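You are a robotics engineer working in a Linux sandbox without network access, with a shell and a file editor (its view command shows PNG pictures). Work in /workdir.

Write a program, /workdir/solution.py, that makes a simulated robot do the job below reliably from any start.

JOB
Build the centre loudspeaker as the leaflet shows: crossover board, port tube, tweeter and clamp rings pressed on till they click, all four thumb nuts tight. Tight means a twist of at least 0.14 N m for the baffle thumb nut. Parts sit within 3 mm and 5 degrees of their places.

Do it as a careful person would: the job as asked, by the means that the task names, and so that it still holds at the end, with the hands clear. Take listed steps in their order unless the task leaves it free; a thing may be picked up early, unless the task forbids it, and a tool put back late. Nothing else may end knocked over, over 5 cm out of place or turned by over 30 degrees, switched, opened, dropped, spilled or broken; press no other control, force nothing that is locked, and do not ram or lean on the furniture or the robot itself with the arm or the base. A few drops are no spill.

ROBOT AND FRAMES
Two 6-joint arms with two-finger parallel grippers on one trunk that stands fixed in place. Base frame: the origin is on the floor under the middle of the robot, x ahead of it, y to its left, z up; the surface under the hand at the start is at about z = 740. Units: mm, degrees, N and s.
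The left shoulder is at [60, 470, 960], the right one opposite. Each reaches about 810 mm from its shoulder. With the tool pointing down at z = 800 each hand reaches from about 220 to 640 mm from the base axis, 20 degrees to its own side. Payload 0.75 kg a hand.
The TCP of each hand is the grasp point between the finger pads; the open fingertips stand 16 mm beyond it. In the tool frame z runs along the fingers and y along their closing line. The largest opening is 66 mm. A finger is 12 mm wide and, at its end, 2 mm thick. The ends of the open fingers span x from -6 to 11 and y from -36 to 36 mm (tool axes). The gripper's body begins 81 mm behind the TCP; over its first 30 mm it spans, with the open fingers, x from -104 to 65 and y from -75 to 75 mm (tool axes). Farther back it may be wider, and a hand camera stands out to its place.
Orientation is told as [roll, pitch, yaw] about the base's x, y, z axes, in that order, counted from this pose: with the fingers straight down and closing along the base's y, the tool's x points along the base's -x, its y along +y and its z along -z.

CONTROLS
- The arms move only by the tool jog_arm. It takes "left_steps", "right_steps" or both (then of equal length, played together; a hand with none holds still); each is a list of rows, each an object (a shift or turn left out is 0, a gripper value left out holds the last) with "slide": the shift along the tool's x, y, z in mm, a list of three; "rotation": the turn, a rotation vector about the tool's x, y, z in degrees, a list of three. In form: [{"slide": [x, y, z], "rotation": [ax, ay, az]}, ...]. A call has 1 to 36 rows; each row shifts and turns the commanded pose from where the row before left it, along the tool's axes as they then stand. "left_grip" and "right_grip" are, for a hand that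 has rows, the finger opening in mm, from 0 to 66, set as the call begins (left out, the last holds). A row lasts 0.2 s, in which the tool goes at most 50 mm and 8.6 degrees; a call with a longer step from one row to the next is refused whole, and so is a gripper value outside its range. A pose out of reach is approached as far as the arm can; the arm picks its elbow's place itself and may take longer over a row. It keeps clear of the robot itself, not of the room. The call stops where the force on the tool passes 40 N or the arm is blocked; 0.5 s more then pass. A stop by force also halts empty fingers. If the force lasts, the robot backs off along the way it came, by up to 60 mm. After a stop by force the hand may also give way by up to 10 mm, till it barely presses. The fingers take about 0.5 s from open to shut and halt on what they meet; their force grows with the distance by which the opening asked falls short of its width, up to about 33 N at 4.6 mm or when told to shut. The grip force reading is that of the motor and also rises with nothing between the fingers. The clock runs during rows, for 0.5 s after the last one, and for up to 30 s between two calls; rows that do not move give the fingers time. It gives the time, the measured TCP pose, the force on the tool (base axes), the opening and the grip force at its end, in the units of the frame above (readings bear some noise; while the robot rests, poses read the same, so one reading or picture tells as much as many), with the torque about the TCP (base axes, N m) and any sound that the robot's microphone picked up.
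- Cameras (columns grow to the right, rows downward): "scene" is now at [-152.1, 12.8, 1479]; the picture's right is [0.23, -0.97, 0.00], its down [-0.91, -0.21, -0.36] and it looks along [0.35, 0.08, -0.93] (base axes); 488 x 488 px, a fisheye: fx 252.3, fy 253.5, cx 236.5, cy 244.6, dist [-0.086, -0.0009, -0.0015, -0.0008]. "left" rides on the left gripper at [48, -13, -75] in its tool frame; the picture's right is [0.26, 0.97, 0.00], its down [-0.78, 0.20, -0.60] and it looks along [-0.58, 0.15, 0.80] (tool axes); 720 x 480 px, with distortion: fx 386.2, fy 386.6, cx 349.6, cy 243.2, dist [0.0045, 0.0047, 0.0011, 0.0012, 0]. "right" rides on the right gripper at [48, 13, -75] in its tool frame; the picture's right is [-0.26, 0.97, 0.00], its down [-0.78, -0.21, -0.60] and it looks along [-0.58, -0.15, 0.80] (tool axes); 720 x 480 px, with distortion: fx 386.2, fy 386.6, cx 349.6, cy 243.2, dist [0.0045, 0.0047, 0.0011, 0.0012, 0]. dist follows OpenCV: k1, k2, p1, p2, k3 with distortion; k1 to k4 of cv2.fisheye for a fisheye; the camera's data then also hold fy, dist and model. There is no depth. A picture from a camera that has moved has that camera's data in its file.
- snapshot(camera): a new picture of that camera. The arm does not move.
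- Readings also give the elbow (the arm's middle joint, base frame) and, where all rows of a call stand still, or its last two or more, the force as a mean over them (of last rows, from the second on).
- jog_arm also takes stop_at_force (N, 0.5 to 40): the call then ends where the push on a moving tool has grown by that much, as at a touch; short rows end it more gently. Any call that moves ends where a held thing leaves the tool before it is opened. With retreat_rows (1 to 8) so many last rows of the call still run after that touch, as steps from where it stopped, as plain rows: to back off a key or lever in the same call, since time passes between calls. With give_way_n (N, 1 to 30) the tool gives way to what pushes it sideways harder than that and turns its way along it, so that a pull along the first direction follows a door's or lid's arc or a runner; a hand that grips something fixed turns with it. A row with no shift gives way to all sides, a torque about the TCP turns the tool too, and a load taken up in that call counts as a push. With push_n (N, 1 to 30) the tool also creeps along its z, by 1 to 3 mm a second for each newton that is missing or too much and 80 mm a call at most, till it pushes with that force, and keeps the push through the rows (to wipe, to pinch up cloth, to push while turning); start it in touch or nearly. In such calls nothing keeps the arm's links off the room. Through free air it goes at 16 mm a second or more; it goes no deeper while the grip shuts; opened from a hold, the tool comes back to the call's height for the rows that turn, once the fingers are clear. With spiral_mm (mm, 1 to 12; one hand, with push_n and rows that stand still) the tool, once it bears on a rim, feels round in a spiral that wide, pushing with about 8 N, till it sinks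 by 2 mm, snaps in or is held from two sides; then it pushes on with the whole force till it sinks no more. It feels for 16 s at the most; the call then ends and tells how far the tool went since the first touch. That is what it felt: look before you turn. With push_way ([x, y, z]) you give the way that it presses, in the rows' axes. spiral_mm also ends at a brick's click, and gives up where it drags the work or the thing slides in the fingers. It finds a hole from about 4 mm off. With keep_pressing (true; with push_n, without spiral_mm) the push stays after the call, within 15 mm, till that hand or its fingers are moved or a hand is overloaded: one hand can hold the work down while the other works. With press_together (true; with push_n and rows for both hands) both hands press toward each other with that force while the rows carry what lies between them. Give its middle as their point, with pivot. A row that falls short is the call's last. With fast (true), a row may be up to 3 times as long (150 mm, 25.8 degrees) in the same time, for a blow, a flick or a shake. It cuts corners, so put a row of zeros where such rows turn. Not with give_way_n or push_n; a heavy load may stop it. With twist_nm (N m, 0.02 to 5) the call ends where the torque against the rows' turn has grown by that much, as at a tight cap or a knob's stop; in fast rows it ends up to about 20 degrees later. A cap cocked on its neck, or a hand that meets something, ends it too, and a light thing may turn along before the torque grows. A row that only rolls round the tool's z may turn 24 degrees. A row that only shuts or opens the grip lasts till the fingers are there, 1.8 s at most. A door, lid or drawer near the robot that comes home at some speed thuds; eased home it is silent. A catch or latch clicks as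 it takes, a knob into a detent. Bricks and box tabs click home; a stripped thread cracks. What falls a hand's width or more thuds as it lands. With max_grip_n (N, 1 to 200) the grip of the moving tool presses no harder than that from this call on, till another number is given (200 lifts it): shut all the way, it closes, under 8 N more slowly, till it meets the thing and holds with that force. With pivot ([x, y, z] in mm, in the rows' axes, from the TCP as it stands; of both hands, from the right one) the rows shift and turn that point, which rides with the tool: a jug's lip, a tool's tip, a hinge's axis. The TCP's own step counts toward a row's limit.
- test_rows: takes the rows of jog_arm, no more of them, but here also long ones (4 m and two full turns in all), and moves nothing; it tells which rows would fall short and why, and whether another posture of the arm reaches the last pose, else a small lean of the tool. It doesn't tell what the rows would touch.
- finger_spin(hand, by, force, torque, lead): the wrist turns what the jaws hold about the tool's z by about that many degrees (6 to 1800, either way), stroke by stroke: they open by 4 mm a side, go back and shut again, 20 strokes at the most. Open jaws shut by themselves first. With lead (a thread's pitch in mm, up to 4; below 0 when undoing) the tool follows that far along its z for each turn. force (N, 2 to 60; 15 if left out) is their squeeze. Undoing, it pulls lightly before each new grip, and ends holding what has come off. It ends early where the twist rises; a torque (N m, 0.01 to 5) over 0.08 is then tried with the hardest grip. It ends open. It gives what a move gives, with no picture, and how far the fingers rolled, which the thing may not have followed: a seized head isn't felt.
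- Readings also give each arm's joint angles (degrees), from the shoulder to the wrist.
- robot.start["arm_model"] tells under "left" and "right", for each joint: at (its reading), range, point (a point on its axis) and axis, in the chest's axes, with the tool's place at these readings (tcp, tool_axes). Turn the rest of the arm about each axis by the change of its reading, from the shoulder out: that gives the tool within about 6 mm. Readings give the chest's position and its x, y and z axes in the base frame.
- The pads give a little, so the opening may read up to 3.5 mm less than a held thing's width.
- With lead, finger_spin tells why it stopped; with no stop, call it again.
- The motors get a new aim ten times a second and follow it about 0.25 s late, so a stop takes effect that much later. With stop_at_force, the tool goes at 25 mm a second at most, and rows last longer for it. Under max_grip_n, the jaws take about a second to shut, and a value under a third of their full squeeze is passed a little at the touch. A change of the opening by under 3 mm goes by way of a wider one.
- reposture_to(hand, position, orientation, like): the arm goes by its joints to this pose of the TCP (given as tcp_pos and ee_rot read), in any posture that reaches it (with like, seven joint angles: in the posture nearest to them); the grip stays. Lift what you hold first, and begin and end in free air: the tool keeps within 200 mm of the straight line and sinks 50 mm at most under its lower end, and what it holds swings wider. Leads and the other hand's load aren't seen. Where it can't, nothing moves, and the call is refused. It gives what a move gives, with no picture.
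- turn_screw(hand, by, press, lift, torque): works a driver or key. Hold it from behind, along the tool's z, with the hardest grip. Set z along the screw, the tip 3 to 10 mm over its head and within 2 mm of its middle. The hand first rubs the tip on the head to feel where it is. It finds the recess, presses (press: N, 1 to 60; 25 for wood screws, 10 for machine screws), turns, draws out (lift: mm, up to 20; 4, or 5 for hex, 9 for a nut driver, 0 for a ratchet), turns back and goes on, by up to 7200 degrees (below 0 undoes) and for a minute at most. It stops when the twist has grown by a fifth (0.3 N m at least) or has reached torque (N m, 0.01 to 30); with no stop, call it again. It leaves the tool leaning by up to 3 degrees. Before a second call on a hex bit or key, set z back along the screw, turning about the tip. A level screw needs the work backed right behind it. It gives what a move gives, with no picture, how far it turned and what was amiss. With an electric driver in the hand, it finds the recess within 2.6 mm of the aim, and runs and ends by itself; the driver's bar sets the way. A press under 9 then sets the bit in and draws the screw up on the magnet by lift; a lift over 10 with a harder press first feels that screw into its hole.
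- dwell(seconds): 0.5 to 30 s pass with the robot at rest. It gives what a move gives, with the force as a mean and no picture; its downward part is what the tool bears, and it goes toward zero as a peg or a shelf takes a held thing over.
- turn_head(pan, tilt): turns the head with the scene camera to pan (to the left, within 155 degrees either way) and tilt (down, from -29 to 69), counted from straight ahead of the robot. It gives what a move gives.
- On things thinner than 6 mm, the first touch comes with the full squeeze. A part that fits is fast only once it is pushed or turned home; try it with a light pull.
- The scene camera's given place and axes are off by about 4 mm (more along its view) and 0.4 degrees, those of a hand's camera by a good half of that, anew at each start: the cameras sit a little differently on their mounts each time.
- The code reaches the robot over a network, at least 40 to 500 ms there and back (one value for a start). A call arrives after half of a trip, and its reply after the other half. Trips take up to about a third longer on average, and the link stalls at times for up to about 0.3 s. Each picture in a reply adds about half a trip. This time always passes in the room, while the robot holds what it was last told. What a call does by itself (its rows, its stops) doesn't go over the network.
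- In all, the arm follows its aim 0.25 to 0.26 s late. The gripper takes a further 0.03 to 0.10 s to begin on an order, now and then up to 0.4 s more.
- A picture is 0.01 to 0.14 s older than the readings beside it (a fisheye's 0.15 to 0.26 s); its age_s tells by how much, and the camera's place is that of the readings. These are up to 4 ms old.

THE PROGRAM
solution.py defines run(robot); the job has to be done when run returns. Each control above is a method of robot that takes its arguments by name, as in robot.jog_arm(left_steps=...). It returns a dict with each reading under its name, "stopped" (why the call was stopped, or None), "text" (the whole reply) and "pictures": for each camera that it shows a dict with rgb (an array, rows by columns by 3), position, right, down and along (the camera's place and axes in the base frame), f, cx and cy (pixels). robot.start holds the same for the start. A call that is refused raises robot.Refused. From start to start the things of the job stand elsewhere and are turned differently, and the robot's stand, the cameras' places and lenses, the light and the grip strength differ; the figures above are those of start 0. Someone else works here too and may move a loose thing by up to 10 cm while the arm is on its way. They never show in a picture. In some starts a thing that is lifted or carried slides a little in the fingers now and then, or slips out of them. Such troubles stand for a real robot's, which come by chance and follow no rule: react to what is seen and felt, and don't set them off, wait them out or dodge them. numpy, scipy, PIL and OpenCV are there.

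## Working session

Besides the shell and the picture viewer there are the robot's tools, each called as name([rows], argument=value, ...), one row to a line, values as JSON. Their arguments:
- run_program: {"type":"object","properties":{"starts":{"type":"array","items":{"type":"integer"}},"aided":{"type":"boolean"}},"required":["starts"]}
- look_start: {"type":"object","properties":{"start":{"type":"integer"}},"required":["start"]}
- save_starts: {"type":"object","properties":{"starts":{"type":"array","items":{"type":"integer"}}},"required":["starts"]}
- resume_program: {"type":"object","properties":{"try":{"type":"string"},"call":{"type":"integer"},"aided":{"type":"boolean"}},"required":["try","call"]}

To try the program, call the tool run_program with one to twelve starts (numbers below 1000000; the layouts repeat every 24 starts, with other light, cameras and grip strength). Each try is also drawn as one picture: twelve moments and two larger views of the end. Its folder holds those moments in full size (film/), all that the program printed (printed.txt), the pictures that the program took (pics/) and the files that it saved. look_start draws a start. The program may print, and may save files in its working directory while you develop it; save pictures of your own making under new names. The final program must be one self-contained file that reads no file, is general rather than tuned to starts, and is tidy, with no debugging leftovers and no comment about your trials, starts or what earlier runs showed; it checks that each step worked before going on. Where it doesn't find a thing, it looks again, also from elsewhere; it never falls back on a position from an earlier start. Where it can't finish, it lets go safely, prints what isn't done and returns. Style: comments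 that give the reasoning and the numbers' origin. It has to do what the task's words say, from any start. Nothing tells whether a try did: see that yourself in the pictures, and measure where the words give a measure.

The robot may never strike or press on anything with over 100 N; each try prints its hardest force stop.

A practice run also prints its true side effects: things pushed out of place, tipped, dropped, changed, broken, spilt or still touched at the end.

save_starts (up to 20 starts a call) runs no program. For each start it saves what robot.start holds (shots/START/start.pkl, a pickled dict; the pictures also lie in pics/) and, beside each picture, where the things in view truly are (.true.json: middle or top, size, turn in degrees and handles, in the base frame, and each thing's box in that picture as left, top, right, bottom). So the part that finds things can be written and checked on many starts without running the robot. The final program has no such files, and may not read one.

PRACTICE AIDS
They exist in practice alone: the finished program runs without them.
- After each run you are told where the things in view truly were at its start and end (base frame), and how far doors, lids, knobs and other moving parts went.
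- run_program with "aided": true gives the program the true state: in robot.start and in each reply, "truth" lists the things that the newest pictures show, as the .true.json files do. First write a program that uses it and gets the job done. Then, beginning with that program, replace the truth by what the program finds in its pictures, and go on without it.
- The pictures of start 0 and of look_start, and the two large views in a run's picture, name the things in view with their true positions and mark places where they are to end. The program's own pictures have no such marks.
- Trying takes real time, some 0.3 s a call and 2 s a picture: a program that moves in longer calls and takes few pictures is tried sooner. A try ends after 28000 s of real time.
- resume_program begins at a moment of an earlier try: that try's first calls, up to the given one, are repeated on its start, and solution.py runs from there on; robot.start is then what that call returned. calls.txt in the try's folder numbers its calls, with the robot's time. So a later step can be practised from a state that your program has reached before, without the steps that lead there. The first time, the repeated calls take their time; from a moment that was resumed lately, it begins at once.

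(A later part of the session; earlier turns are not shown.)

```bash
cd /workdir; cat src/h_world.py src/i_arm.py src/j_grasps.py
```

```text
# ----------------------------------------------------------------------------
# What is known to be on the bench, and finding the parts in pictures.
# ----------------------------------------------------------------------------

CELL = 56.0  # the bench is searched in squares of this size


class Trouble(Exception):
    """Something went wrong that another try may put right."""


class Thing:
    def __init__(self, name, shape, pose):
        self.name = name
        self.shape = shape
        self.pose = pose

    @property
    def middle(self):
        return apply(self.pose, np.mean(self.shape.bounds, 0))

    def distance(self, points, within=40.0):
        """The least distance of the points from the thing, up to a limit."""
        local = apply(inv(self.pose), points)
        low, high = self.shape.bounds
        local = local[((local > low - within) & (local < high + within)).all(1)]
        return min(self.shape.distance(local).min(), within) if len(local) else within

    def outside(self, points):
        """How far points lie outside a level thing's outline, seen from above."""
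        low, high = self.shape.bounds
        local = apply(inv(self.pose), points)
        return np.maximum(low - local, local - high)[..., :2].max(-1)


class Part(Thing):
    def __init__(self, kind, pose):
        super().__init__(kind.name, kind.body, pose)
        self.kind = kind
        self.seat = None  # its pose in the cabinet's frame, once it is fitted


class World:
    def __init__(self):
        self.things = []
        self.trays = []
        self.edge = None  # a pose on the bench's front edge, x pointing inward

    def parts(self, kind=None):
        return [thing for thing in self.things
                if isinstance(thing, Part) and kind in (None, thing.kind)]

    def clearance(self, points, but=(), within=40.0):
        """The least distance of the points from the table and the things."""
        return min([points[:, 2].min() - TABLE, within]
                   + [thing.distance(points, within) for thing in self.things
                      if thing not in but])

    def cover(self, *but):
        """The things that may hide another one, as View takes them."""
        return [(thing.shape, thing.pose) for thing in self.things
                if thing not in but and thing not in self.trays]

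    def ground(self, places):
        """The points of the table or a tray's floor under some places."""
        points = np.c_[np.asarray(places)[:, :2], np.full(len(places), TABLE)]
        for tray in self.trays:
            points[tray.outside(points) < 0, 2] += TRAY_FLOOR
        return points

    def inboard(self, points):
        """How far points lie from the bench's front edge."""
        return apply(inv(self.edge), points)[..., 0]

    def cells(self, centre=(520, -20), radius=640):
        """The squares round a place, by default all that a hand can reach."""
        steps = np.arange(-(radius // CELL), radius // CELL + 1) * CELL
        cells = self.ground(centre[:2] + grid(steps, steps))
        return cells[(norm(cells[:, :2] - centre[:2]) <= radius)
                     & (self.inboard(cells) > -CELL / 2) & (distances(cells).min(0) < 810)]

    def guesses(self, kind, views, cells, tips, by_colour):
        """Likely poses of a kind of part in some cells, the likeliest first."""
        stances = [rz(yaw) @ lying(kind, tip) for tip in tips
                   for yaw in range(0, kind.period or (360 if tip % 180 else 1),
                                    30 if tip else 10)]
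        spots = grid(*[span(-CELL / 2, CELL / 2, 3)] * 2)
        cover, found = self.cover(), []
        corners = (cells[:, None] + grid(*[(-CELL * 0.8, 0, CELL * 0.8)] * 2, [kind.top]))
        details = np.array([view.detail(corners.reshape(-1, 3), cover).reshape(-1, 9)
                            for view in views])
        for cell, detail in zip(cells, (details.mean(2) * (details > 0).mean(2) ** 2).T):
            places = self.ground(cell[:2] + spots)
            steps = np.c_[places - cell, np.zeros((len(spots), 3))]
            looks = 2 * (self.inboard(places) < 0)
            for view in (views[n] for n in np.argsort(-detail)[:6] if detail[n]):
                # Each place is judged in the two best pictures that show it.
                open_to_view = (looks < 2) & view.shows(places + EZ * kind.top * 0.7, cover)
                looks += open_to_view
                for stance in stances * bool(open_to_view.any()):
                    pose, some = shift(*cell) @ stance, steps[open_to_view]
                    if by_colour:
                        some = some[view.painted(
                            apply(pose, kind.face) + some[:, None, :3],
                            kind.paint).mean(1) > 0.55]
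                    if len(some):
                        scores = view.rank(kind.shape, pose, some, blur=1.3, most=90,
                                           full=0.025)
                        found.append((scores.max(), moved(pose, some[scores.argmax()])))
        poses = []
        for _, pose in sorted(found, key=lambda guess: -guess[0]):
            if all(norm(pose[:3, 3] - other[:3, 3]) > 12
                   or abs(tilt_of(pose) - tilt_of(other)) > 10 for other in poses):
                poses.append(pose)
            if len(poses) == (4 + 2 * len(kind.seats)) * len(tips):
                break
        return poses

    def sightings(self, kind, views, cells, tips=(0,), by_colour=True):
        """Fits of what may be parts of a kind, the best first."""
        return sorted((fit_in_all(views, kind.shape, pose, leeway(kind, pose, 2.5),
                                  self.cover())
                       for pose in self.guesses(kind, views, cells, tips, by_colour)),
                      key=lambda fit: -fit.share)


def lying(kind, tip):
    """The pose of a part that is tipped by an angle and rests on the origin."""
    middle = apply(ry(tip), EZ * kind.top / 2)
    lowest = apply(ry(tip), kind.body.samples[:, :3])[:, 2].min() if tip else 0
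    return shift(-middle[0], 0, -lowest) @ ry(tip)


def leeway(kind, pose, aside, height=0.7, tilt=0.2):
    """How far a part may be from a pose; a round one's own turn is no matter."""
    turns = kind.period or 20 < tilt_of(pose) < 160
    return aside, aside, height, tilt, tilt, 2 * aside if turns else 0.01


# ----------------------------------------------------------------------------
# One arm. Poses here are the true ones of the fingers, not the readings.
# ----------------------------------------------------------------------------

# The joints' ranges, less a margin. The elbow and the wrist stay bent: near a
# straight one, friction alone reads as a force that stops the arm.
JOINT_RANGE = np.array([(-120, 120), (-60, 66), (34, 158), (-120, 120),
                        (14, 123), (-172, 172)]).T
REACH = 580.0  # of the wrist from the shoulder; the elbow is then at 45 degrees
CRUISE = TABLE + STUD_TOP + 40  # the height at which all on the bench is cleared
ROW = np.array([45.0, 8.0])  # a row's shift and turn, just inside the limits
STIFFNESS = np.array([1.9, 1.7, 5.5, 0.6, 3.5, 0.2])  # of the joints, in N m a degree


def dead_band(joints):
    """How far the command runs ahead of each joint, turning down and up.

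    The figures come from stepping each joint to and fro. The shoulder's
    friction and sag grow with the moment of the arm's weight.
    """
    out = norm(links("left", joints)[4][:2, 3] - shoulder("left")[:2]) / REACH
    return (np.array([-0.19, -1.7 - 1.35 * out ** 2, -0.68, -0.15, -0.05, -0.14]),
            np.array([0.19, 0.15 - 0.3 * out ** 2, -0.2, 0.15, 0.12, 0.14]))


class Arm:
    def __init__(self, robot, side, calibration, world):
        self.robot = robot
        self.side = side
        self.calibration = calibration
        self.world = world
        self.mount = calibration.mounts[side]  # the camera, seen from the fingers
        self.load = None  # the thing in the fingers
        self.hold = None  # and its pose in the tool's frame
        self.sample = View(robot.start["pictures"][side])  # its lens and its tints
        self.clicks = 0
        self.take(robot.start)
        self.relax()

    # -- Readings --

    def take(self, reply):
        self.joints = inverse(self.side, read_pose(self.side, reply))
        self.gap = reply[self.side + "_finger_gap"]
        self.force = np.array(reply.get(self.side + "_mean force",
                                        reply[self.side + "_force"]))
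        self.clicks += "click" in reply["text"]
        if self.load:
            self.load.pose = self.pose() @ self.hold
        return reply

    def relax(self):
        """Take the command to be where it would rest, when it is not known."""
        self.aim = self.joints + np.mean(dead_band(self.joints), axis=0)

    def pose(self, joints=None):
        joints = self.joints if joints is None else joints
        return self.calibration.camera(self.side, joints) @ inv(self.mount)

    def look(self):
        """A picture from the hand camera, with its calibrated pose."""
        view = View(self.robot.snapshot(camera=self.side)["pictures"][self.side])
        self.joints = inverse(self.side,
                              view.given @ inv(self.calibration.mounts[self.side]))
        view.side, view.joints, view.wood = self.side, self.joints, self.sample.wood
        view.camera = self.calibration.camera(self.side, self.joints)
        view.free = clear_of_fingers(view, self.mount, self.gap)
        return view

    def find_fingers(self, views):
        """Learn where the camera sits from the open fingers in its pictures."""
        mount = self.calibration.mounts[self.side] @ motion(
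            self.calibration.errors[self.side][6])
        shifts = []
        for view in views:
            view = copy.copy(view)
            view.camera, view.free = mount, np.ones_like(view.free)
            fit = view.locate(finger_shape(self.gap), np.eye(4),
                              (1.5, 1.5, 1.5, 0.01, 0.01, 0.01))
            if fit.good(0.7):
                shifts.append(fit.pose[:3, 3])
        if shifts:
            self.mount = shift(*-np.median(shifts, axis=0)) @ mount
        self.sample.free = clear_of_fingers(self.sample, self.mount, OPEN)

    def preview(self, pose):
        """A view that tells what the open hand would have in sight from a pose."""
        self.sample.camera = pose @ self.mount
        return self.sample

    # -- Planning --

    def solve(self, pose):
        """The joint readings at which the fingers truly have a pose."""
        asked = pose
        for _ in range(4):
            joints = inverse(self.side, asked)
            asked = pose @ inv(self.pose(joints)) @ forward(self.side, joints)
        return inverse(self.side, asked)

    def stretch(self, pose):
        return norm(pose[:3, 3] - HAND * pose[:3, 2] - shoulder(self.side))

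    def reaches(self, pose, reach=REACH):
        """Whether a pose is in reach, with room for the joints' errors."""
        if self.stretch(pose) > reach:
            return False
        joints, room = inverse(self.side, pose), np.array([0, 2, 0, 10, 8, 10])
        return bool(((joints > JOINT_RANGE[0] + room)
                     & (joints < JOINT_RANGE[1] - room)).all())

    def effort(self, pose):
        """A cost that grows as the arm stretches and the wrist twists."""
        joints = inverse(self.side, pose)
        return (max(self.stretch(pose) - 500, 0) / 40) ** 2 + abs(joints[3]) / 40 \
            + (joints[5] / 130) ** 2

    def points(self, pose, gap=None, margin=0.0):
        """Points on the gripper at a pose, and on what it holds."""
        points = gripper_points(self.side, round(self.gap if gap is None else gap), margin)
        if self.load and gap is None:
            points = np.vstack([points,
                                apply(self.hold, self.load.shape.samples[:, :3])])
        return apply(pose, points)

    def raised(self, pose, by):
        """The pose higher up, and drawn in as far as the reach demands."""
        pose = shift(z=by) @ pose
        wrist = pose[:3, 3] - HAND * pose[:3, 2] - shoulder(self.side)
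        excess = norm(wrist[:2]) - np.sqrt((REACH + 6) ** 2 - wrist[2] ** 2)
        return shift(*-unit(wrist[:2]) * max(excess, 0)) @ pose

    def backed(self, pose, by):
        """The pose drawn back along the fingers."""
        return self.raised(pose @ shift(z=-by), 0)

    def line(self, start, goal, step=15.0):
        """Joints along a straight line between two poses."""
        change = difference(goal, start)
        count = int(max(norm(change[:3]), 3 * norm(change[3:])) / step) + 1
        return [self.solve(moved(start, change * (n + 1) / count))
                for n in range(count)]

    def sweep(self, start, goal):
        """Joints that turn evenly from start to goal, a row apart."""
        count = int(np.abs(goal - start).max() / ROW[1]) + 1
        while True:
            path = np.linspace(start, goal, count + 1)
            poses = [forward(self.side, joints) for joints in path]
            most = max((norm(difference(*pair).reshape(2, 3)) / ROW).max()
                       for pair in zip(poses, poses[1:]))
            if most < 0.95:
                return list(path[1:])
            count = int(count * most / 0.95) + 1

    def route(self, goal):
        """A way to a pose that keeps clear of all that is on the bench."""
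        def clearance(path):
            return min(self.world.clearance(self.points(self.pose(joints)),
                                            (self.load,)) for joints in path)

        start, end = self.pose(), self.solve(goal)
        direct = self.sweep(self.joints, end)
        if clearance(np.linspace(self.joints, end, 2 * len(direct) + 1)) > 25:
            return direct
        routes = []
        for extra, fold in ((0, 0), (40, 0), (40, 25), (90, 45)):
            up, over = (self.raised(pose, max(
                CRUISE + extra - self.points(pose)[:, 2].min(), 0))
                for pose in (start, goal))
            ends = self.solve(up), self.solve(over)
            middle = np.mean(ends, 0) + fold * np.array([0, -0.8, 1, 0, -0.2, 0])
            across = self.sweep(ends[0], middle) + self.sweep(middle, ends[1])
            routes.append((clearance(across), self.line(start, up, 35) + across
                           + self.line(over, goal, 25)))
            if routes[-1][0] > 22:
                break
        room, path = max(routes, key=lambda route: route[0])
        if room < 8:
            raise Trouble(f"the {self.side} hand has no free way")
        return path

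    # -- Moving --

    def jog(self, aims, grip=None, rest=0, **options):
        """Send the command through some joint values, then rest some rows."""
        rows, reply = [], None
        last = forward(self.side, self.aim)
        for aim in aims:
            aim = np.clip(aim, *JOINT_RANGE)
            change = difference(forward(self.side, aim), last)
            count = int((norm(change.reshape(2, 3)) / ROW).max()) + 1
            for _ in range(count):
                step = both_axes(last).T @ change / count
                rows.append({"slide": step[:3].tolist(), "rotation": step[3:].tolist()})
                last = moved(last, change / count)
            self.aim = aim
        rows += [{}] * rest
        if grip is not None:
            options[self.side + "_grip"] = float(grip)
        for first in range(0, len(rows), 36):
            options[self.side + "_steps"] = rows[first:first + 36]
            reply = self.take(self.robot.jog_arm(**options))
            if reply["stopped"]:
                self.relax()
                break
        return reply

    def follow(self, path, push=None, touching=False, **options):
        """Move through joint values, leading each joint by its dead band.

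        With push, the joints' springs are also wound up by the torques that
        press straight down with that many newtons.
        """
        aims, before = [], self.joints
        resting = np.clip(self.aim - before, *dead_band(before))[1]
        for joints in path:
            down, up = dead_band(joints)
            change = joints - before
            lead = down + (up - down) * np.clip(0.5 + change / 0.15, 0, 1)
            # The shoulder's band is wide: it is not crossed for a trifle.
            if push is not None or change[1] > 0.03:
                resting = up[1]
            elif change[1] < -0.2:
                resting = down[1]
            lead[1] = resting
            if push:
                lead -= push * np.degrees(jacobian(self.side, joints)[2]) / 1000 / STIFFNESS
            aims.append(joints + lead)
            before = joints
        reply = self.jog(aims, **options)
        if not touching and push is None and not reply["stopped"]:
            # The command wanders by about half a millimetre a call. In free
            # air, the miss tells where it has got to.
            self.aim = self.joints + np.clip(
                self.aim - self.joints + 0.4 * (self.joints - before), down - 0.4, up + 0.4)
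        return reply

    def grip(self, opening):
        return self.jog([], grip=np.clip(opening, 0, OPEN), rest=1)

    def holds(self):
        """Whether the opening fits the load; the pads give by up to 3.5 mm."""
        return -5.5 < self.gap - self.load.kind.width < 3.5

    def ease(self):
        """Unwind the joints' springs, so that the hand presses on nothing."""
        self.jog([self.joints + np.mean(dead_band(self.joints), axis=0)])

    def travel(self, goal, **options):
        """Go to a pose in free air."""
        for _ in range(3):
            reply = self.follow(self.route(goal), rest=1, **options)
            if not reply["stopped"]:
                return
        raise Trouble(f"the {self.side} arm was stopped: {reply['stopped']}")

    def glide(self, goal, step=8.0, **options):
        """Go to a pose near by on a straight line."""
        return self.follow(self.line(self.pose(), goal, step), **options)

    def miss(self, goal, point=TIP):
        """The step by which a point of the tool is short of its goal."""
        return difference(goal @ shift(*point), self.pose() @ shift(*point))

    def creep(self, goal, backs, way=EZ):
        """Near a pose in ever shorter steps, each making good the last one's miss."""
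        for back in backs:
            self.glide(shift(*way * back) @ goal)

    def park(self):
        """Go out of the other arm's way and out of the head's view."""
        self.travel(flat_pose(300, 540 * SIDES[self.side], 1040) @ DOWN)

    def facing(self, target, yaw, tilt, distance, pixel=(350, 140)):
        """The pose that shows a point at a pixel, in the gap of the fingers.

        The fingers lean away from the shoulder by tilt.
        """
        out = heading(np.subtract(target, shoulder(self.side)))
        pose = rz(out) @ ry(-tilt) @ rz(yaw) @ DOWN
        ray = unit([(pixel[0] - 350) / 386, (pixel[1] - 243) / 386, 1])
        return shift(*(target - apply(pose @ self.mount, ray * distance))) @ pose


# ----------------------------------------------------------------------------
# Ways to hold a part. Leaning the hand about its closing line adds reach.
# ----------------------------------------------------------------------------

# Beyond about 40 degrees the hand camera or its bracket meets the bench.
LEANS = (0, 10, -10, 20, -20, 30, -30, 40, -40)
# How far the fingers open beyond the part, the room that they then keep from
# other things, and the cost of having to do with so little.
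ROOM_TO_TAKE = ((22, 5.0, 0.0), (13, 3.0, 1.5), (9, 1.0, 5.0))
ROOM_TO_LEAVE = ((9, 4.0, 0.0), (6, 2.0, 1.0), (4, 0.5, 3.0))

Grasp = collections.namedtuple("Grasp", "cost arm tool gap")


def upright_grasp(kind, yaw, lean):
    """The tool's pose in the frame of a part that stands upright."""
    # A leaning finger reaches deepest with one corner, so that is put on the
    # part. Long parts are taken off centre, to bring their near end into view.
    contact = TIP + EX * (np.clip(-lean / 8, -3.3, 3.3) - 9 * (kind in (BRACE, PAD)))
    return shift(*kind.grip) @ rz(yaw) @ ry(lean) @ DOWN @ shift(*-contact)


def judge(arm, part, tool, rooms, cost):
    """The grasp with the most room that a tool pose allows, if it allows any."""
    for spare, margin, extra in rooms:
        gap = min(part.kind.width + spare, OPEN)
        if arm.world.clearance(arm.points(tool, gap, margin), (part,), 2) > 0:
            blind = not arm.preview(tool @ shift(z=-45)).shows(
                apply(tool, [TIP]), arm.world.cover(part))[0]
            return Grasp(cost + extra + 8 * blind, arm, tool, gap)
    return None


def grasps(arms, part, pose, rooms, leans=LEANS):
    """For each way to hold an upright part at a pose, the cheapest grasp.

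    The ways are keyed so that a part taken by one can be put down by the
    grasp with the same key at another pose.
    """
    kind, options = part.kind, []
    yaws = (90, 270) if kind.flat_sided else range(0, 360, 15)
    for arm, yaw, lean in itertools.product(arms, yaws, leans):
        tool = pose @ upright_grasp(kind, yaw, lean)
        if arm.reaches(shift(z=15) @ tool):
            key = arm.side, lean, kind.period and yaw % kind.period
            # Leaning toward the camera's side shows the part too much edge on.
            cost = arm.effort(tool) + abs(lean) / 8 + max(-lean, 0) / 10
            options.append((cost, key, arm, tool))
    best = {}
    for cost, key, arm, tool in sorted(options, key=lambda option: option[0]):
        if key not in best or cost < best[key].cost:
            grasp = judge(arm, part, tool, rooms, cost)
            if grasp and (key not in best or grasp.cost < best[key].cost):
                best[key] = grasp
    return best


def best_pair(takes, leaves):
    """The cheapest pair of grasps that hold the part in the same way."""
    return min(((takes[key], leaves[key]) for key in takes if key in leaves),
               key=lambda pair: pair[0].cost + pair[1].cost, default=None)
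```

```bash
cd /workdir; cat src/k_bench.py src/l_handling.py
```

```text
# ----------------------------------------------------------------------------
# Getting to know the bench: the large things, the arms' errors, the parts.
# ----------------------------------------------------------------------------


class Bench:
    def __init__(self, robot):
        self.robot = robot
        self.world = World()
        self.calibration = Calibration({
            side: inv(read_pose(side, robot.start))
            @ View(robot.start["pictures"][side]).given for side in SIDES})
        self.arms = [Arm(robot, side, self.calibration, self.world) for side in SIDES]
        self.cabinet = None
        self.views = []  # pictures that still show the loose parts as they lie
        self.dice = np.random.default_rng(1)  # so that no two searches are alike
        self.busy = None  # the arm that is not parked

    def use(self, arm):
        """Make room for an arm."""
        if self.busy not in (None, arm):
            self.busy.park()
        self.busy = arm
        return arm

    def head_view(self, pan=0, tilt=48):
        self.use(None)
        self.robot.turn_head(pan=pan, tilt=tilt)
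        self.robot.dwell(seconds=0.5)
        return View(self.robot.snapshot(camera="scene")["pictures"]["scene"])

    def find_large_things(self):
        for arm in self.arms:
            arm.find_fingers([View(self.robot.start["pictures"][arm.side])])
            arm.park()
        wanted = {
            "cabinet": (rim_shape(), (300, 700), (-300, 400), (-90, 85)),
            "driver tray": (tray_shape(135, 125, NESTS), (350, 650), (-550, 0),
                            (-25, 25)),
            "panel tray": (tray_shape(150, 140), (350, 650), (150, 650), (-25, 25)),
            "leaflet": (leaflet_shape(), (550, 900), (-250, 400), (-25, 25)),
            "front edge": (edge_shape(), (170, 390), (0, 0), (-5, 5))}
        found = {}
        for pan, tilt in ((0, 48), (15, 40), (-15, 56)):
            view = self.head_view(pan, tilt)
            for name in wanted.keys() - found.keys():
                shape, *region = wanted[name]
                fit = view.scan(shape, TABLE, *region)
                if fit.good(0.45):
                    found[name] = Thing(name, shape, fit.pose)
            if len(found) == len(wanted):
                break
        else:
            raise Trouble(f"not to be seen: {', '.join(wanted.keys() - found.keys())}")
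        self.world.edge = found.pop("front edge").pose
        self.world.things = [found[name] for name in wanted if name in found]
        self.world.trays = [found["driver tray"], found["panel tray"]]
        x, y = found["panel tray"].pose[:2, 3]
        self.world.things.append(Part(BAFFLE, view.scan(
            BAFFLE.shape, TABLE + BAFFLE_POSTS, (x - 60, x + 60), (y - 120, y + 120),
            (-25, 25)).pose))
        self.cabinet = found["cabinet"]
        self.cabinet.shape = CABINET

    def cabinet_vantages(self, arm):
        """Poses that show much of the cabinet, high enough for any error."""
        poses = []
        for x, yaw, tilt, distance in grid((-70, 0, 70), span(-140, 140, 35),
                                           (-10, 15, 40), (230, 300)):
            pose = arm.facing(apply(self.cabinet.pose, (x, 0, 40)), yaw, tilt,
                              distance, (350, 180))
            eye = apply(inv(self.cabinet.pose) @ pose, arm.mount[:3, 3])
            if (arm.reaches(pose, REACH - 15) and abs(eye[1]) < 0.6 * eye[2]
                    and arm.points(pose)[:, 2].min() > CRUISE
                    and self.world.clearance(arm.points(pose), within=50) >= 50):
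                poses.append(pose)
        return poses

    def calibrate(self):
        """Look at the cabinet from the poses that tell most about each arm."""
        seen_by_head = self.cabinet.pose
        landmark = None
        for arm in self.arms:
            self.use(arm)
            poses, views = self.cabinet_vantages(arm), []

            def news(pose):
                """What a picture from a pose would tell, less the way there."""
                joints = inverse(arm.side, pose)
                doubt = self.calibration.spread(arm.side, joints,
                                                self.cabinet.pose[:3, 3])
                return (np.linalg.slogdet(doubt + covariance(3 * SIGHTING_SPREAD))[1]
                        * bool(views) - np.abs(joints - arm.joints).max() / 300)

            for _ in range(min(14, len(poses))):
                arm.travel(poses.pop(int(np.argmax([news(pose) for pose in poses]))))
                view = arm.look()
                doubt = self.calibration.spread(arm.side, arm.joints,
                                                self.cabinet.pose[:3, 3])
                # The head cannot tell the cabinet's two ends apart.
                turns, own = ((0, 180), 8) if landmark is None else ((0,), 2)
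                doubt += covariance((own, own, 2, 0.5, 0.5, 1))
                fits = sorted((view.locate(CABINET, self.cabinet.pose @ rz(turn),
                                           doubt, tries=6) for turn in turns),
                              key=lambda fit: -fit.share)
                if not fits[0].good(0.62, 120) or any(
                        fit.share > fits[0].share - 0.08 for fit in fits[1:]):
                    continue
                if landmark is None:
                    if fits[0].pose[:3, 0] @ seen_by_head[:3, 0] < 0:
                        seen_by_head = seen_by_head @ rz(180)
                    landmark = self.calibration.new_landmark(seen_by_head)
                self.calibration.add(landmark, view, fits[0])
                self.cabinet.pose = self.calibration.landmarks[landmark]
                views.append(view)
                if len(views) == 8:
                    break
            if len(views) < 4:
                raise Trouble(f"the {arm.side} hand does not make out the cabinet")
            arm.find_fingers(views)
            arm.sample.wood = wood_in(views)
            for view in views:
                view.wood = arm.sample.wood
            self.views += views
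        for view in self.views:
            view.camera = self.calibration.camera(view.side, view.joints)
        # What the head saw is off by as much as it was for the cabinet.
        error = shift(*(self.cabinet.pose - seen_by_head)[:3, 3])
        self.world.edge = error @ self.world.edge
        for thing in self.world.things:
            if thing is not self.cabinet:
                thing.pose = error @ thing.pose

    def survey(self, points, targets, distance, need, most):
        """Pictures that together show points in as much detail as is needed.

        The hands face some of the targets, from no lower than clears all
        that may stand on the bench, and take most pictures at the most.
        """
        options = []
        for arm, target, yaw, tilt in itertools.product(
                self.arms, targets, span(-150, 150, 50), (-20, 0, 20, 42)):
            pose = arm.facing(target, yaw + self.dice.uniform(-20, 20),
                              tilt + self.dice.uniform(-8, 8), distance)
            if arm.reaches(pose, REACH - 10):
                hand = arm.points(pose)
                if (hand[:, 2].min() > TABLE + min(distance / 3, 120)
                        and self.world.clearance(hand) > 25):
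                    options.append((arm, pose, arm.preview(pose).detail(
                        points, self.world.cover())))
        lack, chosen = np.full(len(points), need), []
        while options and len(chosen) < most:
            # No one picture counts for more than half of what a point needs.
            gains = [np.minimum(np.minimum(detail, need / 2), lack) for *_, detail in options]
            best = np.argmax([gain.sum() * (1.3 if option[0] is self.busy else 1)
                              for gain, option in zip(gains, options)])
            if gains[best].mean() < 0.008 * need:
                break
            lack -= gains[best]
            chosen.append(options.pop(best)[:2])
        views = []
        while chosen:
            arm, pose = chosen.pop(int(np.argmin([
                np.abs(inverse(arm.side, pose) - arm.joints).max() + 999 * (arm is not self.busy)
                for arm, pose in chosen])))
            self.use(arm).travel(pose, grip=OPEN)
            views.append(arm.look())
        return views

    def look_closely(self, point, size, most=2):
        """Some pictures from near by of a thing of that size."""
        points = point + grid(*[(-size / 2, 0, size / 2)] * 2, [0])
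        return self.survey(points, [point] * 2, 150 + size / 2, 3.0 * most, most)

    def sight(self, kind, cells, tips=(0,), by_colour=True):
        """Add the missing parts of a kind that are seen in some cells."""
        checked = []
        for fit in self.world.sightings(kind, self.views, cells, tips, by_colour):
            if len(self.world.parts(kind)) == len(kind.seats) or not fit.good(0.4):
                break
            middle = Part(kind, fit.pose).middle
            if (any(norm(middle - other) < 20 for other in checked)
                    or any(part.distance(middle[None]) < 2 for part in self.world.parts())):
                continue
            checked.append(middle)
            # Other things reach shares of about 0.65 from afar, and a nut is
            # too small to tell from there which way up it lies.
            if fit.share < 0.78 or len(tips) > 1:
                views = self.look_closely(middle, np.ptp(kind.body.bounds, axis=0).max())
                self.views += views
                close = self.world.sightings(kind, views, self.world.ground([middle]),
                                             tips, by_colour) if views else []
                if not close or not close[0].good(0.62):
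                    continue
                fit = close[0]
            self.world.things.append(Part(kind, fit.pose))

    def find_parts(self):
        """Look all over the bench until every loose part is found."""
        cells = self.world.cells()
        baffle, = self.world.parts(BAFFLE)
        for attempt in range(3):
            self.views += self.survey(cells + 10 * EZ, cells[attempt::5], 330, 1.7, 14)
            for tray in self.world.trays:
                fit = fit_in_all(self.views, tray.shape, tray.pose,
                                 (5, 5, 0.1, 0.01, 0.01, 1), self.world.cover())
                tray.pose = fit.pose if fit.good(0.4) else tray.pose
            baffle.pose = max((fit_in_all(self.views, baffle.shape, baffle.pose @ rz(turn),
                                          (10, 8, 0.5, 0.1, 0.1, 2)) for turn in (0, 180)),
                              key=lambda fit: fit.share).pose
            # Nuts come last: known parts then hide what might pass for one.
            for kind in sorted(self.missing(), key=lambda kind: kind is NUT):
                tipped = kind is NUT or attempt == 2
                self.sight(kind, cells, (0, *kind.tips * tipped))
            if not self.missing():
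                return

    def missing(self):
        return [kind for kind in KINDS if len(self.world.parts(kind)) < len(kind.seats)]


# ----------------------------------------------------------------------------
# Picking parts up and putting them down on the bench.
# ----------------------------------------------------------------------------


class Lost(Trouble):
    """A part is not where it was believed to be."""

    def __init__(self, part, how):
        super().__init__(f"the {part.name} {how}")
        self.part = part


class Handling(Bench):
    def watch(self, arm, part, aside):
        """Bring a loose part's pose up to date from a new picture."""
        fit = arm.look().locate(part.kind.shape, part.pose,
                                leeway(part.kind, part.pose, aside), self.world.cover(part))
        if not fit.good(0.5):
            raise Lost(part, "is no longer where it lay")
        part.pose = fit.pose

    def pick(self, part, grasp):
        """Take a part, looking at it on the way, and lift it."""
        arm = self.use(grasp.arm)
        hold = inv(grasp.tool) @ part.pose
        arm.travel(arm.backed(grasp.tool, 60), grip=OPEN)
        self.watch(arm, part, 3)
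        arm.glide(arm.backed(part.pose @ inv(hold), 26), grip=grasp.gap)
        self.watch(arm, part, 1)
        tool = part.pose @ inv(hold)
        arm.creep(tool, (15, 5, 1.5, 0), -tool[:3, 2])
        height = arm.miss(tool)[2]
        arm.grip(0)
        self.views = []
        # The fingers centre the part between them; the rest of the miss stays.
        slip = apply(inv(arm.pose()), apply(tool, TIP)) - TIP
        arm.load, arm.hold = part, shift(slip[0], 0, slip[2]) @ hold
        if not arm.holds():
            self.let_go(arm, grasp.gap)
            raise Trouble(f"the fingers did not get the {part.name}")
        arm.glide(arm.raised(arm.pose(), 35), 6)
        self.check_hold(arm)

    def check_hold(self, arm):
        """See how the part sits in the fingers now, and return the picture."""
        part, view = arm.load, arm.look()
        tool = arm.pose()
        pose = tool @ arm.hold
        # It slides along the pads, and turns most easily about the closing line.
        carry = lever(pose[:3, 3] - apply(tool, TIP)) @ both_axes(tool)
        for scale in (1, 3):
            spread = covariance(scale * np.array([1.2, 0.5, 1.2, 0.8, 2.0, 1.0]))
            fit = view.locate(part.kind.shape, pose, carry @ spread @ carry.T)
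            if fit.good(0.6):
                break
        if not arm.holds():
            arm.load = None
            raise Lost(part, "slipped out of the fingers")
        if fit.good(0.4):
            part.pose, arm.hold = fit.pose, inv(tool) @ fit.pose
        return view

    def let_go(self, arm, gap, back=30):
        """Take the weight off the fingers, open them and draw back."""
        arm.ease()
        arm.load = None
        arm.grip(gap)
        arm.glide(arm.backed(arm.pose(), back), 6)

    def put_down(self, arm, pose, gap):
        """Set the held part down on the bench."""
        part = arm.load
        arm.travel(shift(z=25) @ pose @ inv(arm.hold))
        self.check_hold(arm)
        tool = pose @ inv(arm.hold)
        arm.creep(tool, (8, 3))
        arm.glide(shift(z=-2.5) @ tool, 2, push=0)
        self.let_go(arm, gap)
        part.pose = pose
        self.watch(arm, part, 2)

    def spots(self, part, takes, wish):
        """Free places for a part and the grasps that get it there, best first.

        wish gives the cost of places for what is to come after.
        """
        sides = sorted(tray.pose[1, 3] for tray in self.world.trays)
        points = self.world.ground(grid(span(240, 660, 15), span(sides[0] - 100,
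                                                                 sides[1] + 100, 15)))
        radius = norm(part.shape.samples[:, :2]).max()
        room = self.world.inboard(points) - 20
        for thing in self.world.things:
            if thing in self.world.trays:
                room = np.minimum(room, np.abs(thing.outside(points)) + 8)
                for centre, _, radii in thing.shape.cones:
                    room = np.minimum(room, 8 - radii[0] + norm(
                        apply(inv(thing.pose), points)[:, :2] - centre))
            elif thing is not part:
                room = np.minimum(room, thing.outside(points) - thing.shape.bounds[1][2] / 8)
        room -= radius
        apart = distances(points)[[any(key[0] == side for key in takes) for side in SIDES]]
        cost = (lean_for(apart.min(0, initial=999)) / 8 + wish(points)
                - np.minimum(room, 40) / 12 + norm(points - part.middle) / 200)
        tried = []
        for n in np.argsort(cost):
            if room[n] > 13 and all(norm(points[n] - other) > 25 for other in tried):
                tried.append(points[n])
                yield points[n]
            if len(tried) == 25:
                return

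    def move_aside(self, part, wish):
        """Carry an upright part to a better place; False if there is no way."""
        takes = grasps(self.arms, part, part.pose, ROOM_TO_TAKE)
        arms = {grasp.arm for grasp in takes.values()}
        for point in self.spots(part, takes, wish) if takes else ():
            for turn in (0, 45, -45, 90)[:4 if part.kind.period else 1]:
                pose = flat_pose(*point, heading(part.pose[:, 0]) + turn)
                pair = best_pair(takes, grasps(arms, part, pose, ROOM_TO_LEAVE[:1]))
                if pair:
                    take, leave = pair
                    pose = leave.tool @ inv(take.tool) @ part.pose
                    self.pick(part, take)
                    self.put_down(take.arm, pose, leave.gap)
                    return True
        return False


def lean_for(distance):
    """About how far a hand must lean to reach that far from its shoulder."""
    return np.maximum(distance - (REACH - 30), 0) / np.radians(HAND)


def near(side):
    """A wish for places where that arm can take a part with its hand upright."""
    return lambda points: lean_for(norm((points - shoulder(side))[:, :2])) / 4
```

```bash
cd /workdir; cat src/m_cabinet.py build.py harness.py exp2.py dev.py montage.py
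```

```text
# ----------------------------------------------------------------------------
# Drawing the cabinet near. The nuts can only be spun with the hand upright,
# and the cabinet often stands too far back for that.
# ----------------------------------------------------------------------------

UPRIGHT_REACH = 560.0  # from the shoulder, seen from above, at the studs' height
FOOTPRINT = np.array([(x, y, 0) for x in span(-145, 145, 37) for y in (-55, 55)]
                     + [(x, y, 0) for x in (-145, 145) for y in (-27, 0, 27)], float)
OUTLINE = Shape()
OUTLINE.box((-157, 145), (-55, 55), (0, 1))


def placed(places, points):
    """Points of the cabinet for many of its places (x, y, yaw) at once."""
    points = np.asarray(points, float)
    flat = (places[:, :1] + 1j * places[:, 1:2] + np.exp(1j * np.radians(places[:, 2:]))
            * (points[:, 0] + 1j * points[:, 1]))
    return np.stack([flat.real, flat.imag, np.full(flat.shape, TABLE)], -1)


def place_of(pose):
    return np.array([*pose[:2, 3], heading(pose[:, 0])])


def pose_of(place):
    return flat_pose(*place[:2], TABLE, place[2])


def slide_length(change):
    """How far the cabinet's ends go in a change of its place."""
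    return norm(change[..., :2]) + 145 * np.abs(np.radians(wrap(change[..., 2])))


class Workplace(Handling):
    def find_cabinet(self, view, aside=1.5):
        """Bring the cabinet's pose, and that of all fitted to it, up to date."""
        closed = any(part.seat is not None for part in self.world.parts(BAFFLE))
        cover = self.world.cover(self.cabinet, *self.world.parts(BAFFLE) * closed)
        for spread in (aside, 4 * aside):
            fit = view.locate(CLOSED_CABINET if closed else CABINET,
                              levelled(self.cabinet.pose, TABLE),
                              (spread, spread, 0.4, 0.1, 0.1, spread / 3), cover)
            if fit.good(0.55, 60):
                self.cabinet.pose = fit.pose
                for part in self.world.parts():
                    if part.seat is not None:
                        part.pose = fit.pose @ part.seat
                return fit
        return None

    def strain(self, places):
        """A cost of how hard the job is to reach with the cabinet at places."""
        def cost(distance, limit):
            return ((np.maximum(distance - limit + 45, 0) / 30) ** 2
                    + np.maximum(distance - limit, 0)).sum(-1)

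        # The hand may lean a little for all but the nuts. The baffle and the
        # brace have to go in by the hand that takes them from their tray.
        own = distances(self.world.parts(BAFFLE)[0].middle).argmin()
        return (cost(distances(placed(places, STUDS)).min(0), UPRIGHT_REACH)
                + cost(distances(placed(places, [(-75, 0), (-6, 0)]))[own],
                       UPRIGHT_REACH + 25)
                + cost(distances(placed(places, [(-35, 0), (26, 0), (95, 0)])).min(0),
                       UPRIGHT_REACH + 20))

    def room_round(self, places):
        """How far the cabinet would be from the trays, the leaflet and the edge."""
        points = placed(places, FOOTPRINT)
        fixed = [thing.outside(points) for thing in self.world.things
                 if thing is not self.cabinet and not isinstance(thing, Part)]
        return np.min(fixed + [self.world.inboard(points) + 8], axis=(0, 2))

    def in_the_way(self, places):
        """For each place, which loose parts the cabinet would come too near."""
        points = placed(places, grid(span(-152, 140, 25), span(-50, 50, 25)))
        return np.array([norm((points - part.middle)[..., :2]).min(1)
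                         < norm(part.shape.samples[:, :2]).max() + 20
                         for part in self.world.parts()
                         if part.kind not in (BAFFLE, BRACE)]).T

    def plan_slide(self):
        """The places through which to slide the cabinet to the best one."""
        start = place_of(self.cabinet.pose)
        places = start + grid(np.arange(-300, 31, 6), np.arange(-200, 201, 8),
                              np.arange(-120, 121, 6))
        least = min(12.0, self.room_round(start[None])[0] - 1)
        places = places[self.room_round(places) >= least]
        costs = (self.strain(places) + np.abs(places - start)[:, 2] / 20
                 + np.minimum(slide_length(places - start) / 20, 2)
                 + np.maximum(12 - self.room_round(places), 0) / 4)
        order = np.argsort(costs)[:600]
        places, costs = places[order], costs[order]
        costs += 0.7 * np.any([self.in_the_way(start + share * (places - start))
                               for share in (0.33, 0.67, 1)], axis=0).sum(1)
        for goal in places[np.argsort(costs)]:
            count = int(slide_length(goal - start) // 10) + 1
            shares = np.linspace(0, 1, count + 1)[:, None]
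            for bulge in sorted(grid((0, 25, 50), span(-60, 60, 15), [0]), key=norm):
                path = start + shares * (goal - start) + np.sin(np.pi * shares) * bulge
                if self.room_round(path).min() >= least - 3:
                    return path
        return start[None]

    def wall_grasp(self, path):
        """A grasp on a wall, and through how many of the places it can go."""
        way = apply(inv(pose_of(path[0])), pose_of(path[min(8, len(path) - 1)])[:3, 3])
        walls = [(x, y, 0) for x in (-108, -45, -20, 0, 25, 50, 75, 100) for y in (-50.6, 50.6)]
        walls += [(x, 0, 90) for x in (-140.7, 140.7)]
        options = []
        for arm, (x, y, yaw), turn, lean in itertools.product(
                self.arms, walls, (0, 180), (0, 12, -12, 24, -24, 34)):
            grasp = shift(x, y, RIM - 16) @ rz(yaw + turn) @ ry(lean) @ DOWN @ shift(*-TIP)
            tools = list(itertools.takewhile(
                lambda tool: arm.reaches(tool, REACH - 8),
                (pose_of(place) @ grasp for place in path)))
            if len(tools) > 1:
                # The fingers bear least twist on the line of the pull.
                twist = abs(np.cross((x, y, 0), unit(way))[2]) + 0.3 * np.hypot(x, y)
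                options.append((twist / 25 + abs(lean) / 15 + 8 * (1 - len(tools) / len(path))
                                + max(map(arm.effort, tools)) / 2, arm, tools))
        for _, arm, tools in sorted(options, key=lambda option: option[0]):
            if min(self.world.clearance(arm.points(tool, 36, 8.0), (self.cabinet,))
                   for tool in tools) > 0:
                return arm, tools[0], len(tools)
        raise Trouble("no hand gets hold of the cabinet")

    def slide(self, path):
        """Grip a wall and slide the cabinet along as much of a path as can be."""
        arm, tool, count = self.wall_grasp(path)
        hold = inv(tool) @ pose_of(path[0])
        self.use(arm).travel(arm.backed(tool, 45), grip=36)
        self.find_cabinet(arm.look())
        arm.creep(self.cabinet.pose @ inv(hold), (20, 5, 0), -tool[:3, 2])
        arm.grip(0)
        self.views = []
        for places in np.array_split(path[1:count], count // 5 + 1):
            hold = inv(arm.pose()) @ self.cabinet.pose
            reply = arm.follow([arm.solve(pose_of(place) @ inv(hold)) for place in
                                np.linspace(place_of(self.cabinet.pose) * (1, 1, 0) + EZ * (
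                                    places[0, 2] + wrap(heading(self.cabinet.pose[:, 0]) - places[0, 2])),
                                    places[-1], 2 * len(places) + 1)[1:]], touching=True, rest=1)
            self.cabinet.pose = levelled(arm.pose() @ hold, TABLE)
            if not self.find_cabinet(arm.look(), 4) or reply["stopped"]:
                break
        self.let_go(arm, 36, 45)

    def measure_cabinet(self, views=2):
        """Find the cabinet afresh with both hands, which refines their calibration."""
        landmark = None
        for arm in sorted(self.arms, key=lambda arm: arm is not self.busy):
            poses = self.cabinet_vantages(arm)
            for n in self.dice.permutation(len(poses))[:views]:
                self.use(arm).travel(poses[n], grip=OPEN)
                view = arm.look()
                fit = self.find_cabinet(view, 3)
                if fit:
                    if landmark is None:
                        landmark = self.calibration.new_landmark(levelled(fit.pose, TABLE))
                    self.calibration.add(landmark, view, fit)
        if landmark is None:
            raise Trouble("the cabinet is not where it should be")

    def draw_near(self):
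        """Clear the way and slide the cabinet to where all of it is in reach."""
        path = self.plan_slide()
        if slide_length(path[-1] - path[0]) < 1:
            return
        ghosts = [Thing("way", OUTLINE, pose_of(place)) for place in path[::-3]]
        loose = [part for part in self.world.parts() if part.kind not in (BAFFLE, BRACE)]
        waiting = list(itertools.compress(loose, self.in_the_way(path[1:]).any(0)))
        self.world.things += ghosts
        try:
            for _ in range(2):
                for part in sorted(waiting, key=lambda part: -part.kind.top):
                    seats = placed(path[-1:], [seat[:2, 3] for seat in part.kind.seats])[0]
                    seat = seats[norm(seats - part.middle).argmin()]
                    if self.move_aside(part, near(list(SIDES)[distances(seat).argmin()])):
                        waiting.remove(part)
        finally:
            self.world.things = [thing for thing in self.world.things if thing not in ghosts]
        for _ in range(5):
            path = path[slide_length(path - place_of(self.cabinet.pose)).argmin():]
            if len(path) < 2:
                break
            path[0] = place_of(self.cabinet.pose)
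            self.slide(path)
        self.measure_cabinet()


"""build.py EXP [RUN CHECKPOINT] -> solution.py ; build.py final"""
import glob,sys,pickle,base64,zlib
src=''.join(open(f).read() for f in sorted(glob.glob('/workdir/src/[a-y]_*.py')))
if sys.argv[1]=='final': src+=open('/workdir/src/z_run.py').read()
else:
    state=''
    if len(sys.argv)>2:
        c=[c for c in pickle.load(open(f'/workdir/runs/{sys.argv[2]}/log.pkl','rb'))['check'] if sys.argv[3] in (c[0],str(c[1]))][0]
        state=base64.b64encode(zlib.compress(c[2])).decode();print('call',c[1])
    src+=open('/workdir/harness.py').read()+open(sys.argv[1]).read()+'\nSTATE=%r\n'%state
compile(src,'solution.py','exec');open('/workdir/solution.py','w').write(src)
# ---- development harness (not part of the final program) ----
import pickle as _pk, io as _io, sys as _sys, time as _time, traceback as _tb, contextlib as _cl, base64 as _b64, zlib as _zl, os as _os
np.set_printoptions(suppress=True,linewidth=200,precision=2)
class Rec:
    def __init__(s,robot):
        s._r=robot;s.start=robot.start;s.Refused=robot.Refused;s.log=[('start',{},s._slim(robot.start))];s.truth=[];s._t(robot.start)
    def _slim(s,r):
        r=dict(r);r['pictures']={k:{**p,'rgb':cv2.imencode('.png',np.asarray(p['rgb']))[1] if not getattr(s._r,'fake',0)==1 else None} for k,p in r.get('pictures',{}).items()};return r
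    def _t(s,r):
        if r.get('truth'): s.truth=r['truth']
    def __getattr__(s,n):
        f=getattr(s._r,n)
        def call(**kw):
            try: r=f(**kw)
            except s.Refused as e: s.log.append((n,kw,{'refused':str(e)}));print('REFUSED',e);raise
            s.log.append((n,kw,s._slim(r)));s._t(r)
            if r.get('stopped') or r.get('sound') or 'sound' in r.get('text',''): print('  [%d] %s stopped=%s %s'%(len(s.log)-1,n,r.get('stopped'),[l for l in r['text'].split('\n') if 'sound' in l]))
            return r
        return call
def N(): return len(REC.log)-1
class _P(_pk.Pickler):
    def persistent_id(s,o):
        if isinstance(o,Rec): return 'ROBOT'
        return _NAMED.get(id(o))
class _U(_pk.Unpickler):
    def persistent_load(s,k): return REC if k=='ROBOT' else globals()[k]
def checkpoint(obj,name):
    global _NAMED
    _NAMED={id(v):k for k,v in globals().items() if not k.startswith('_') and k!='REC' and ((isinstance(v,type) and v.__module__==Rec.__module__) or (k.isupper() and type(v).__module__==Rec.__module__))}
    b=_io.BytesIO();_P(b).dump(obj);CHECK.append((name,N(),b.getvalue()));print('== checkpoint',name,'call',N(),'real %.0f'%(_time.time()-_T0))
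def restore(): return _U(_io.BytesIO(_zl.decompress(_b64.b64decode(STATE)))).load() if STATE else None
CHECK=[];FITS=[]
def _spy(name):
    f=getattr(View,name);depth=_spy.depth
    def g(s,shape,*a,**k):
        depth[0]+=1
        try: r=f(s,shape,*a,**k)
        finally: depth[0]-=1
        if not depth[0] and hasattr(s,'_n'):
            px=s.project(apply(r.pose,s.visible(shape,r.pose,k.get('cover',a[2] if len(a)>2 and name!='scan' else ()))[:,:3]));FITS.append((s._n,px[s.sees(px)].astype(np.float16),r.share,r.count,r.pose))
        return r
    setattr(View,name,g)
_spy.depth=[0]
for _n in ('fit','locate','scan'): _spy(_n)
_vi=View.__init__
def _vinit(s,*a,**k): _vi(s,*a,**k);s._n=N()
View.__init__=_vinit
LOOKS=[];_al=Arm.look
def _look(s):
    v=_al(s);LOOKS.append(dict(n=N(),camera=v.camera,mount=s.mount,gap=s.gap,side=s.side));return v
Arm.look=_look
def run(robot):
    global REC,_T0
    REC=Rec(robot);_T0=_time.time();fake=getattr(robot,'fake',0)==1
    try:
        with (_cl.nullcontext() if fake else _cl.redirect_stdout(open('out.txt','w',buffering=1))):
            try: body(REC)
            except Exception: print(_tb.format_exc())
            print('END calls',N(),'real %.0f cpu %.0f'%(_time.time()-_T0,_time.process_time()))
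    finally:
        if not fake: _pk.dump(dict(log=REC.log,check=CHECK,fits=FITS,looks=LOOKS),open('log.pkl','wb'))
def body(robot):
    b=Bench(robot);rs=np.random.RandomState(int(robot.start['left_tcp_pos'][0]*10));D=[]
    b.arms[1].park();arm=b.arms[0]
    def sync():
        p=forward(arm.side,arm.aim);j=robot._last[arm.side+'_joint angles']
        arm.take(robot.reposture_to(hand=arm.side,position=p[:3,3].tolist(),orientation=Rotation.from_matrix((p@DOWN)[:3,:3]).as_euler('xyz',degrees=True).tolist(),like=list(j)))
    def rec(tag,r):
        D.append(dict(tag=tag,aim=arm.aim.copy(),q=arm.joints.copy(),t=r['time'],f=r['left_force'],m=r['left_moment'],j=r['left_joint angles']))
    Rec._last=property(lambda s:s.log[-1][2])
    for k,(x,y,z) in enumerate(((350,-20,900),(330,100,900),(400,300,900),(330,-20,900))):
        arm.travel(flat_pose(x,y,z,rs.uniform(-60,60))@DOWN);rec('travel',robot._last);sync();rec('sync',robot._last)
        q0=arm.joints.copy()
        for i in range(45):
            d,u=dead_band(q0)
            if i%3==0: way=rs.choice((-1,1),6);a=q0+np.where(way>0,u,d)+way*rs.uniform(0.1,.6,6)
            else: a=arm.aim+way*rs.uniform(0,.3,6)*(i%15!=14)
            rec('step',arm.jog([a]))
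        for i in range(6): rec('still',arm.take(robot.dwell(seconds=1)))
    _pk.dump(D,open('fine.pkl','wb'))
import glob,pickle,sys,time,json
_src=''.join(open(f).read() for f in sorted(glob.glob('/workdir/src/[a-y]_*.py')))
open('/workdir/tmp/all.py','w').write(_src)
exec(compile(_src,'/workdir/tmp/all.py','exec'))
np.set_printoptions(suppress=True,linewidth=200,precision=2)
from montage import montage
def loadlog(run,tag=None):
    L=pickle.load(open(f'/workdir/runs/{run}/log.pkl','rb'))
    return [(i,r) for i,r in enumerate(L) if 'tag' in r and (tag is None or r['tag'] in tag.split(','))]
def darkmask(v):
    d=(v.smooth.max(2)<75).astype(np.uint8)
    d=cv2.morphologyEx(d,cv2.MORPH_OPEN,np.ones((7,7)))
    n,lab,st,_=cv2.connectedComponentsWithStats(d)
    m=np.isin(lab,[i for i in range(1,n) if st[i,4]>15000])
    v.free=cv2.dilate(m.astype(np.uint8),np.ones((11,11)))==0
def draw(v,items,img=None,k=1):
    img=cv2.resize(v.rgb[:,:,::-1],None,fx=k,fy=k,interpolation=cv2.INTER_CUBIC) if img is None else img
    for n,(shape,pose) in enumerate(items):
        rows=v.visible(shape,pose)
        px=v.project(apply(pose,rows[:,:3]))
        for p in px[v.sees(px)]: cv2.circle(img,tuple((((p+.5)*k-.5)*16).astype(int).tolist()),14,[(255,255,0),(255,0,255),(0,255,0),(0,0,255)][n%4],-1,cv2.LINE_AA,4)
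    return img
def truecab(T):
    t=[t for t in T if 'cabinet' in t['name']][0]
    return flat_pose(*t['centre'][:2],740,t['yaw'])@shift(6,0,0)
def bundle(make,dims,views,poses,free=None,rounds=(4,3,2,2),spread=(20,20,20,10,10,10),each=None):
    """fit the dims of a shape and its pose in each view"""
    free=free or list(dims); dims=dict(dims); poses=list(poses); pri=list(poses)
    for reach in rounds:
        sh=make(**dims); alt=[make(**{**dims,k:dims[k]+0.001}) for k in free]
        H=np.eye(len(free))*0.05;b=np.zeros(len(free));sq=[]
        for i,v in enumerate(views):
            poses[i]=v.fit(sh,poses[i],spread,reaches=(reach,reach),prior=pri[i]).pose;P=poses[i]
            eye=apply(inv(P),v.camera[:3,3])
            def allrows(s):
                h=s.hides; s.hides=lambda p,e:np.zeros(len(p),bool); r=s.edges(eye); s.hides=h; return r
            rows=allrows(sh); keep=~sh.hides(rows[:,:3],eye)
            px,n=v.outline(rows,P); keep&=v.sees(px)
            if keep.sum()<20: continue
            off,w=v.match(px[keep],n[keep],rows[keep,9:12],reach); sq+=list(off[w>.2]); w=w/(1+(off/(0.4*reach))**2)
            A=[]
            for a in alt:
                r2=allrows(a)
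                A.append(((v.project(apply(P,r2[:,:3]))-px)*n).sum(1)[keep]/0.001 if len(r2)==len(rows) else np.zeros(keep.sum()))
            A=np.array(A).T
            B=np.array([((v.project(apply(moved(P,e*0.01),rows[:,:3]))-px)*n).sum(1)[keep]/0.01 for e in np.eye(6)]).T
            Bi=np.linalg.inv(B.T@(B*w[:,None])+np.diag(1/np.square(spread)));AB=A.T@(B*w[:,None])
            H+=A.T@(A*w[:,None])-AB@Bi@AB.T;b+=A.T@(w*off)-AB@Bi@(B.T@(w*off)+difference(pri[i],P)/np.square(spread))
        d=np.linalg.solve(H,b)
        for k,x in zip(free,d): dims[k]+=float(x)
    print(' '.join('%s=%.2f(%.2f)'%(k,dims[k],s) for k,s in zip(free,np.sqrt(np.diag(np.linalg.inv(H))))),'median px %.2f'%np.median(np.abs(sq)))
    return dims,poses
def scatter(x,y,c=None,title='',w=280,h=280):
    im=np.full((h,w,3),255,np.uint8);x0,x1,y0,y1=x.min(),x.max()+1e-9,y.min(),y.max()+1e-9
    f=lambda a,b:(int(10+(a-x0)/(x1-x0)*(w-20)),int(h-16-(b-y0)/(y1-y0)*(h-36)))
    cv2.line(im,f(0,y0),f(0,y1),(200,200,200));cv2.line(im,f(x0,0),f(x1,0),(200,200,200))
    cols=np.random.RandomState(3).randint(0,220,(40,3)).tolist();cols[:2]=[(255,0,0),(0,0,255)]
    for a,b,k in zip(x,y,np.zeros(len(x)) if c is None else c): cv2.circle(im,f(a,b),1,cols[int(k)],-1)
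    cv2.putText(im,title+' y %.2f..%.2f'%(y0,y1),(4,12),0,.4,(0,0,0));cv2.putText(im,'x %.2f..%.2f'%(x0,x1),(4,h-3),0,.4,(0,0,0));cv2.rectangle(im,(0,0),(w,h),0)
    return im
def getview(o):
    v=View(o['pic'],o['camera']);v.free=clear_of_fingers(v,o['mount'],o['gap']);v.side=o['side'];return v
def tpose(t): return flat_pose(*t['centre'][:2],t['foot_top_z'][0],t['yaw'])
def crop(v,p,r,items=(),size=300):
    c=v.project(np.array(p,float));h=r*386/apply(inv(v.camera),p)[2];k=size/2/h
    A=np.array([[k,0,size/2-k*c[0]],[0,k,size/2-k*c[1]]]);img=cv2.warpAffine(v.rgb[:,:,::-1],A,(size,size),flags=cv2.INTER_CUBIC)
    for n,(shape,pose) in enumerate(items):
        px=v.project(apply(pose,v.visible(shape,pose)[:,:3]))
        for q in px[v.sees(px)]*k+A[:,2]: cv2.circle(img,tuple((q*16).astype(int).tolist()),14,[(255,255,0),(255,0,255),(0,255,0),(0,0,255)][n%4],-1,cv2.LINE_AA,4)
    return img
def closeups(name,tilt=None):
    out=[]
    for o in pickle.load(open('/workdir/tmp/close.pkl','rb')):
        if name in o['t']['name'] and (tilt is None or bool(o['t']['tilt'])==tilt):
            o['pic']['rgb']=cv2.imread('/workdir/'+o['file'])[:,:,::-1].copy();v=getview(o);v.st=o['st'];out.append((v,o['t']))
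    return out
import sys,cv2,numpy as np
def montage(ims,cols,out,scale=1,labels=None):
    ims=[cv2.imread(i) if isinstance(i,str) else i for i in ims]
    ims=[cv2.resize(i,None,fx=scale,fy=scale,interpolation=cv2.INTER_AREA if scale<1 else cv2.INTER_CUBIC) for i in ims]
    h=max(i.shape[0] for i in ims);w=max(i.shape[1] for i in ims)
    rows=(len(ims)+cols-1)//cols
    M=np.zeros((rows*h,cols*w,3),np.uint8)
    for k,i in enumerate(ims):
        i=np.ascontiguousarray(i)
        if labels: cv2.putText(i,str(labels[k]),(4,16),0,0.55,(0,255,255),1,cv2.LINE_AA)
        M[k//cols*h:k//cols*h+i.shape[0],k%cols*w:k%cols*w+i.shape[1]]=i
    cv2.imwrite(out,M)
if __name__=='__main__':
    montage(sys.argv[4:],int(sys.argv[2]),sys.argv[1],float(sys.argv[3]),[a.split('/')[-1][:-4] for a in sys.argv[4:]])
```

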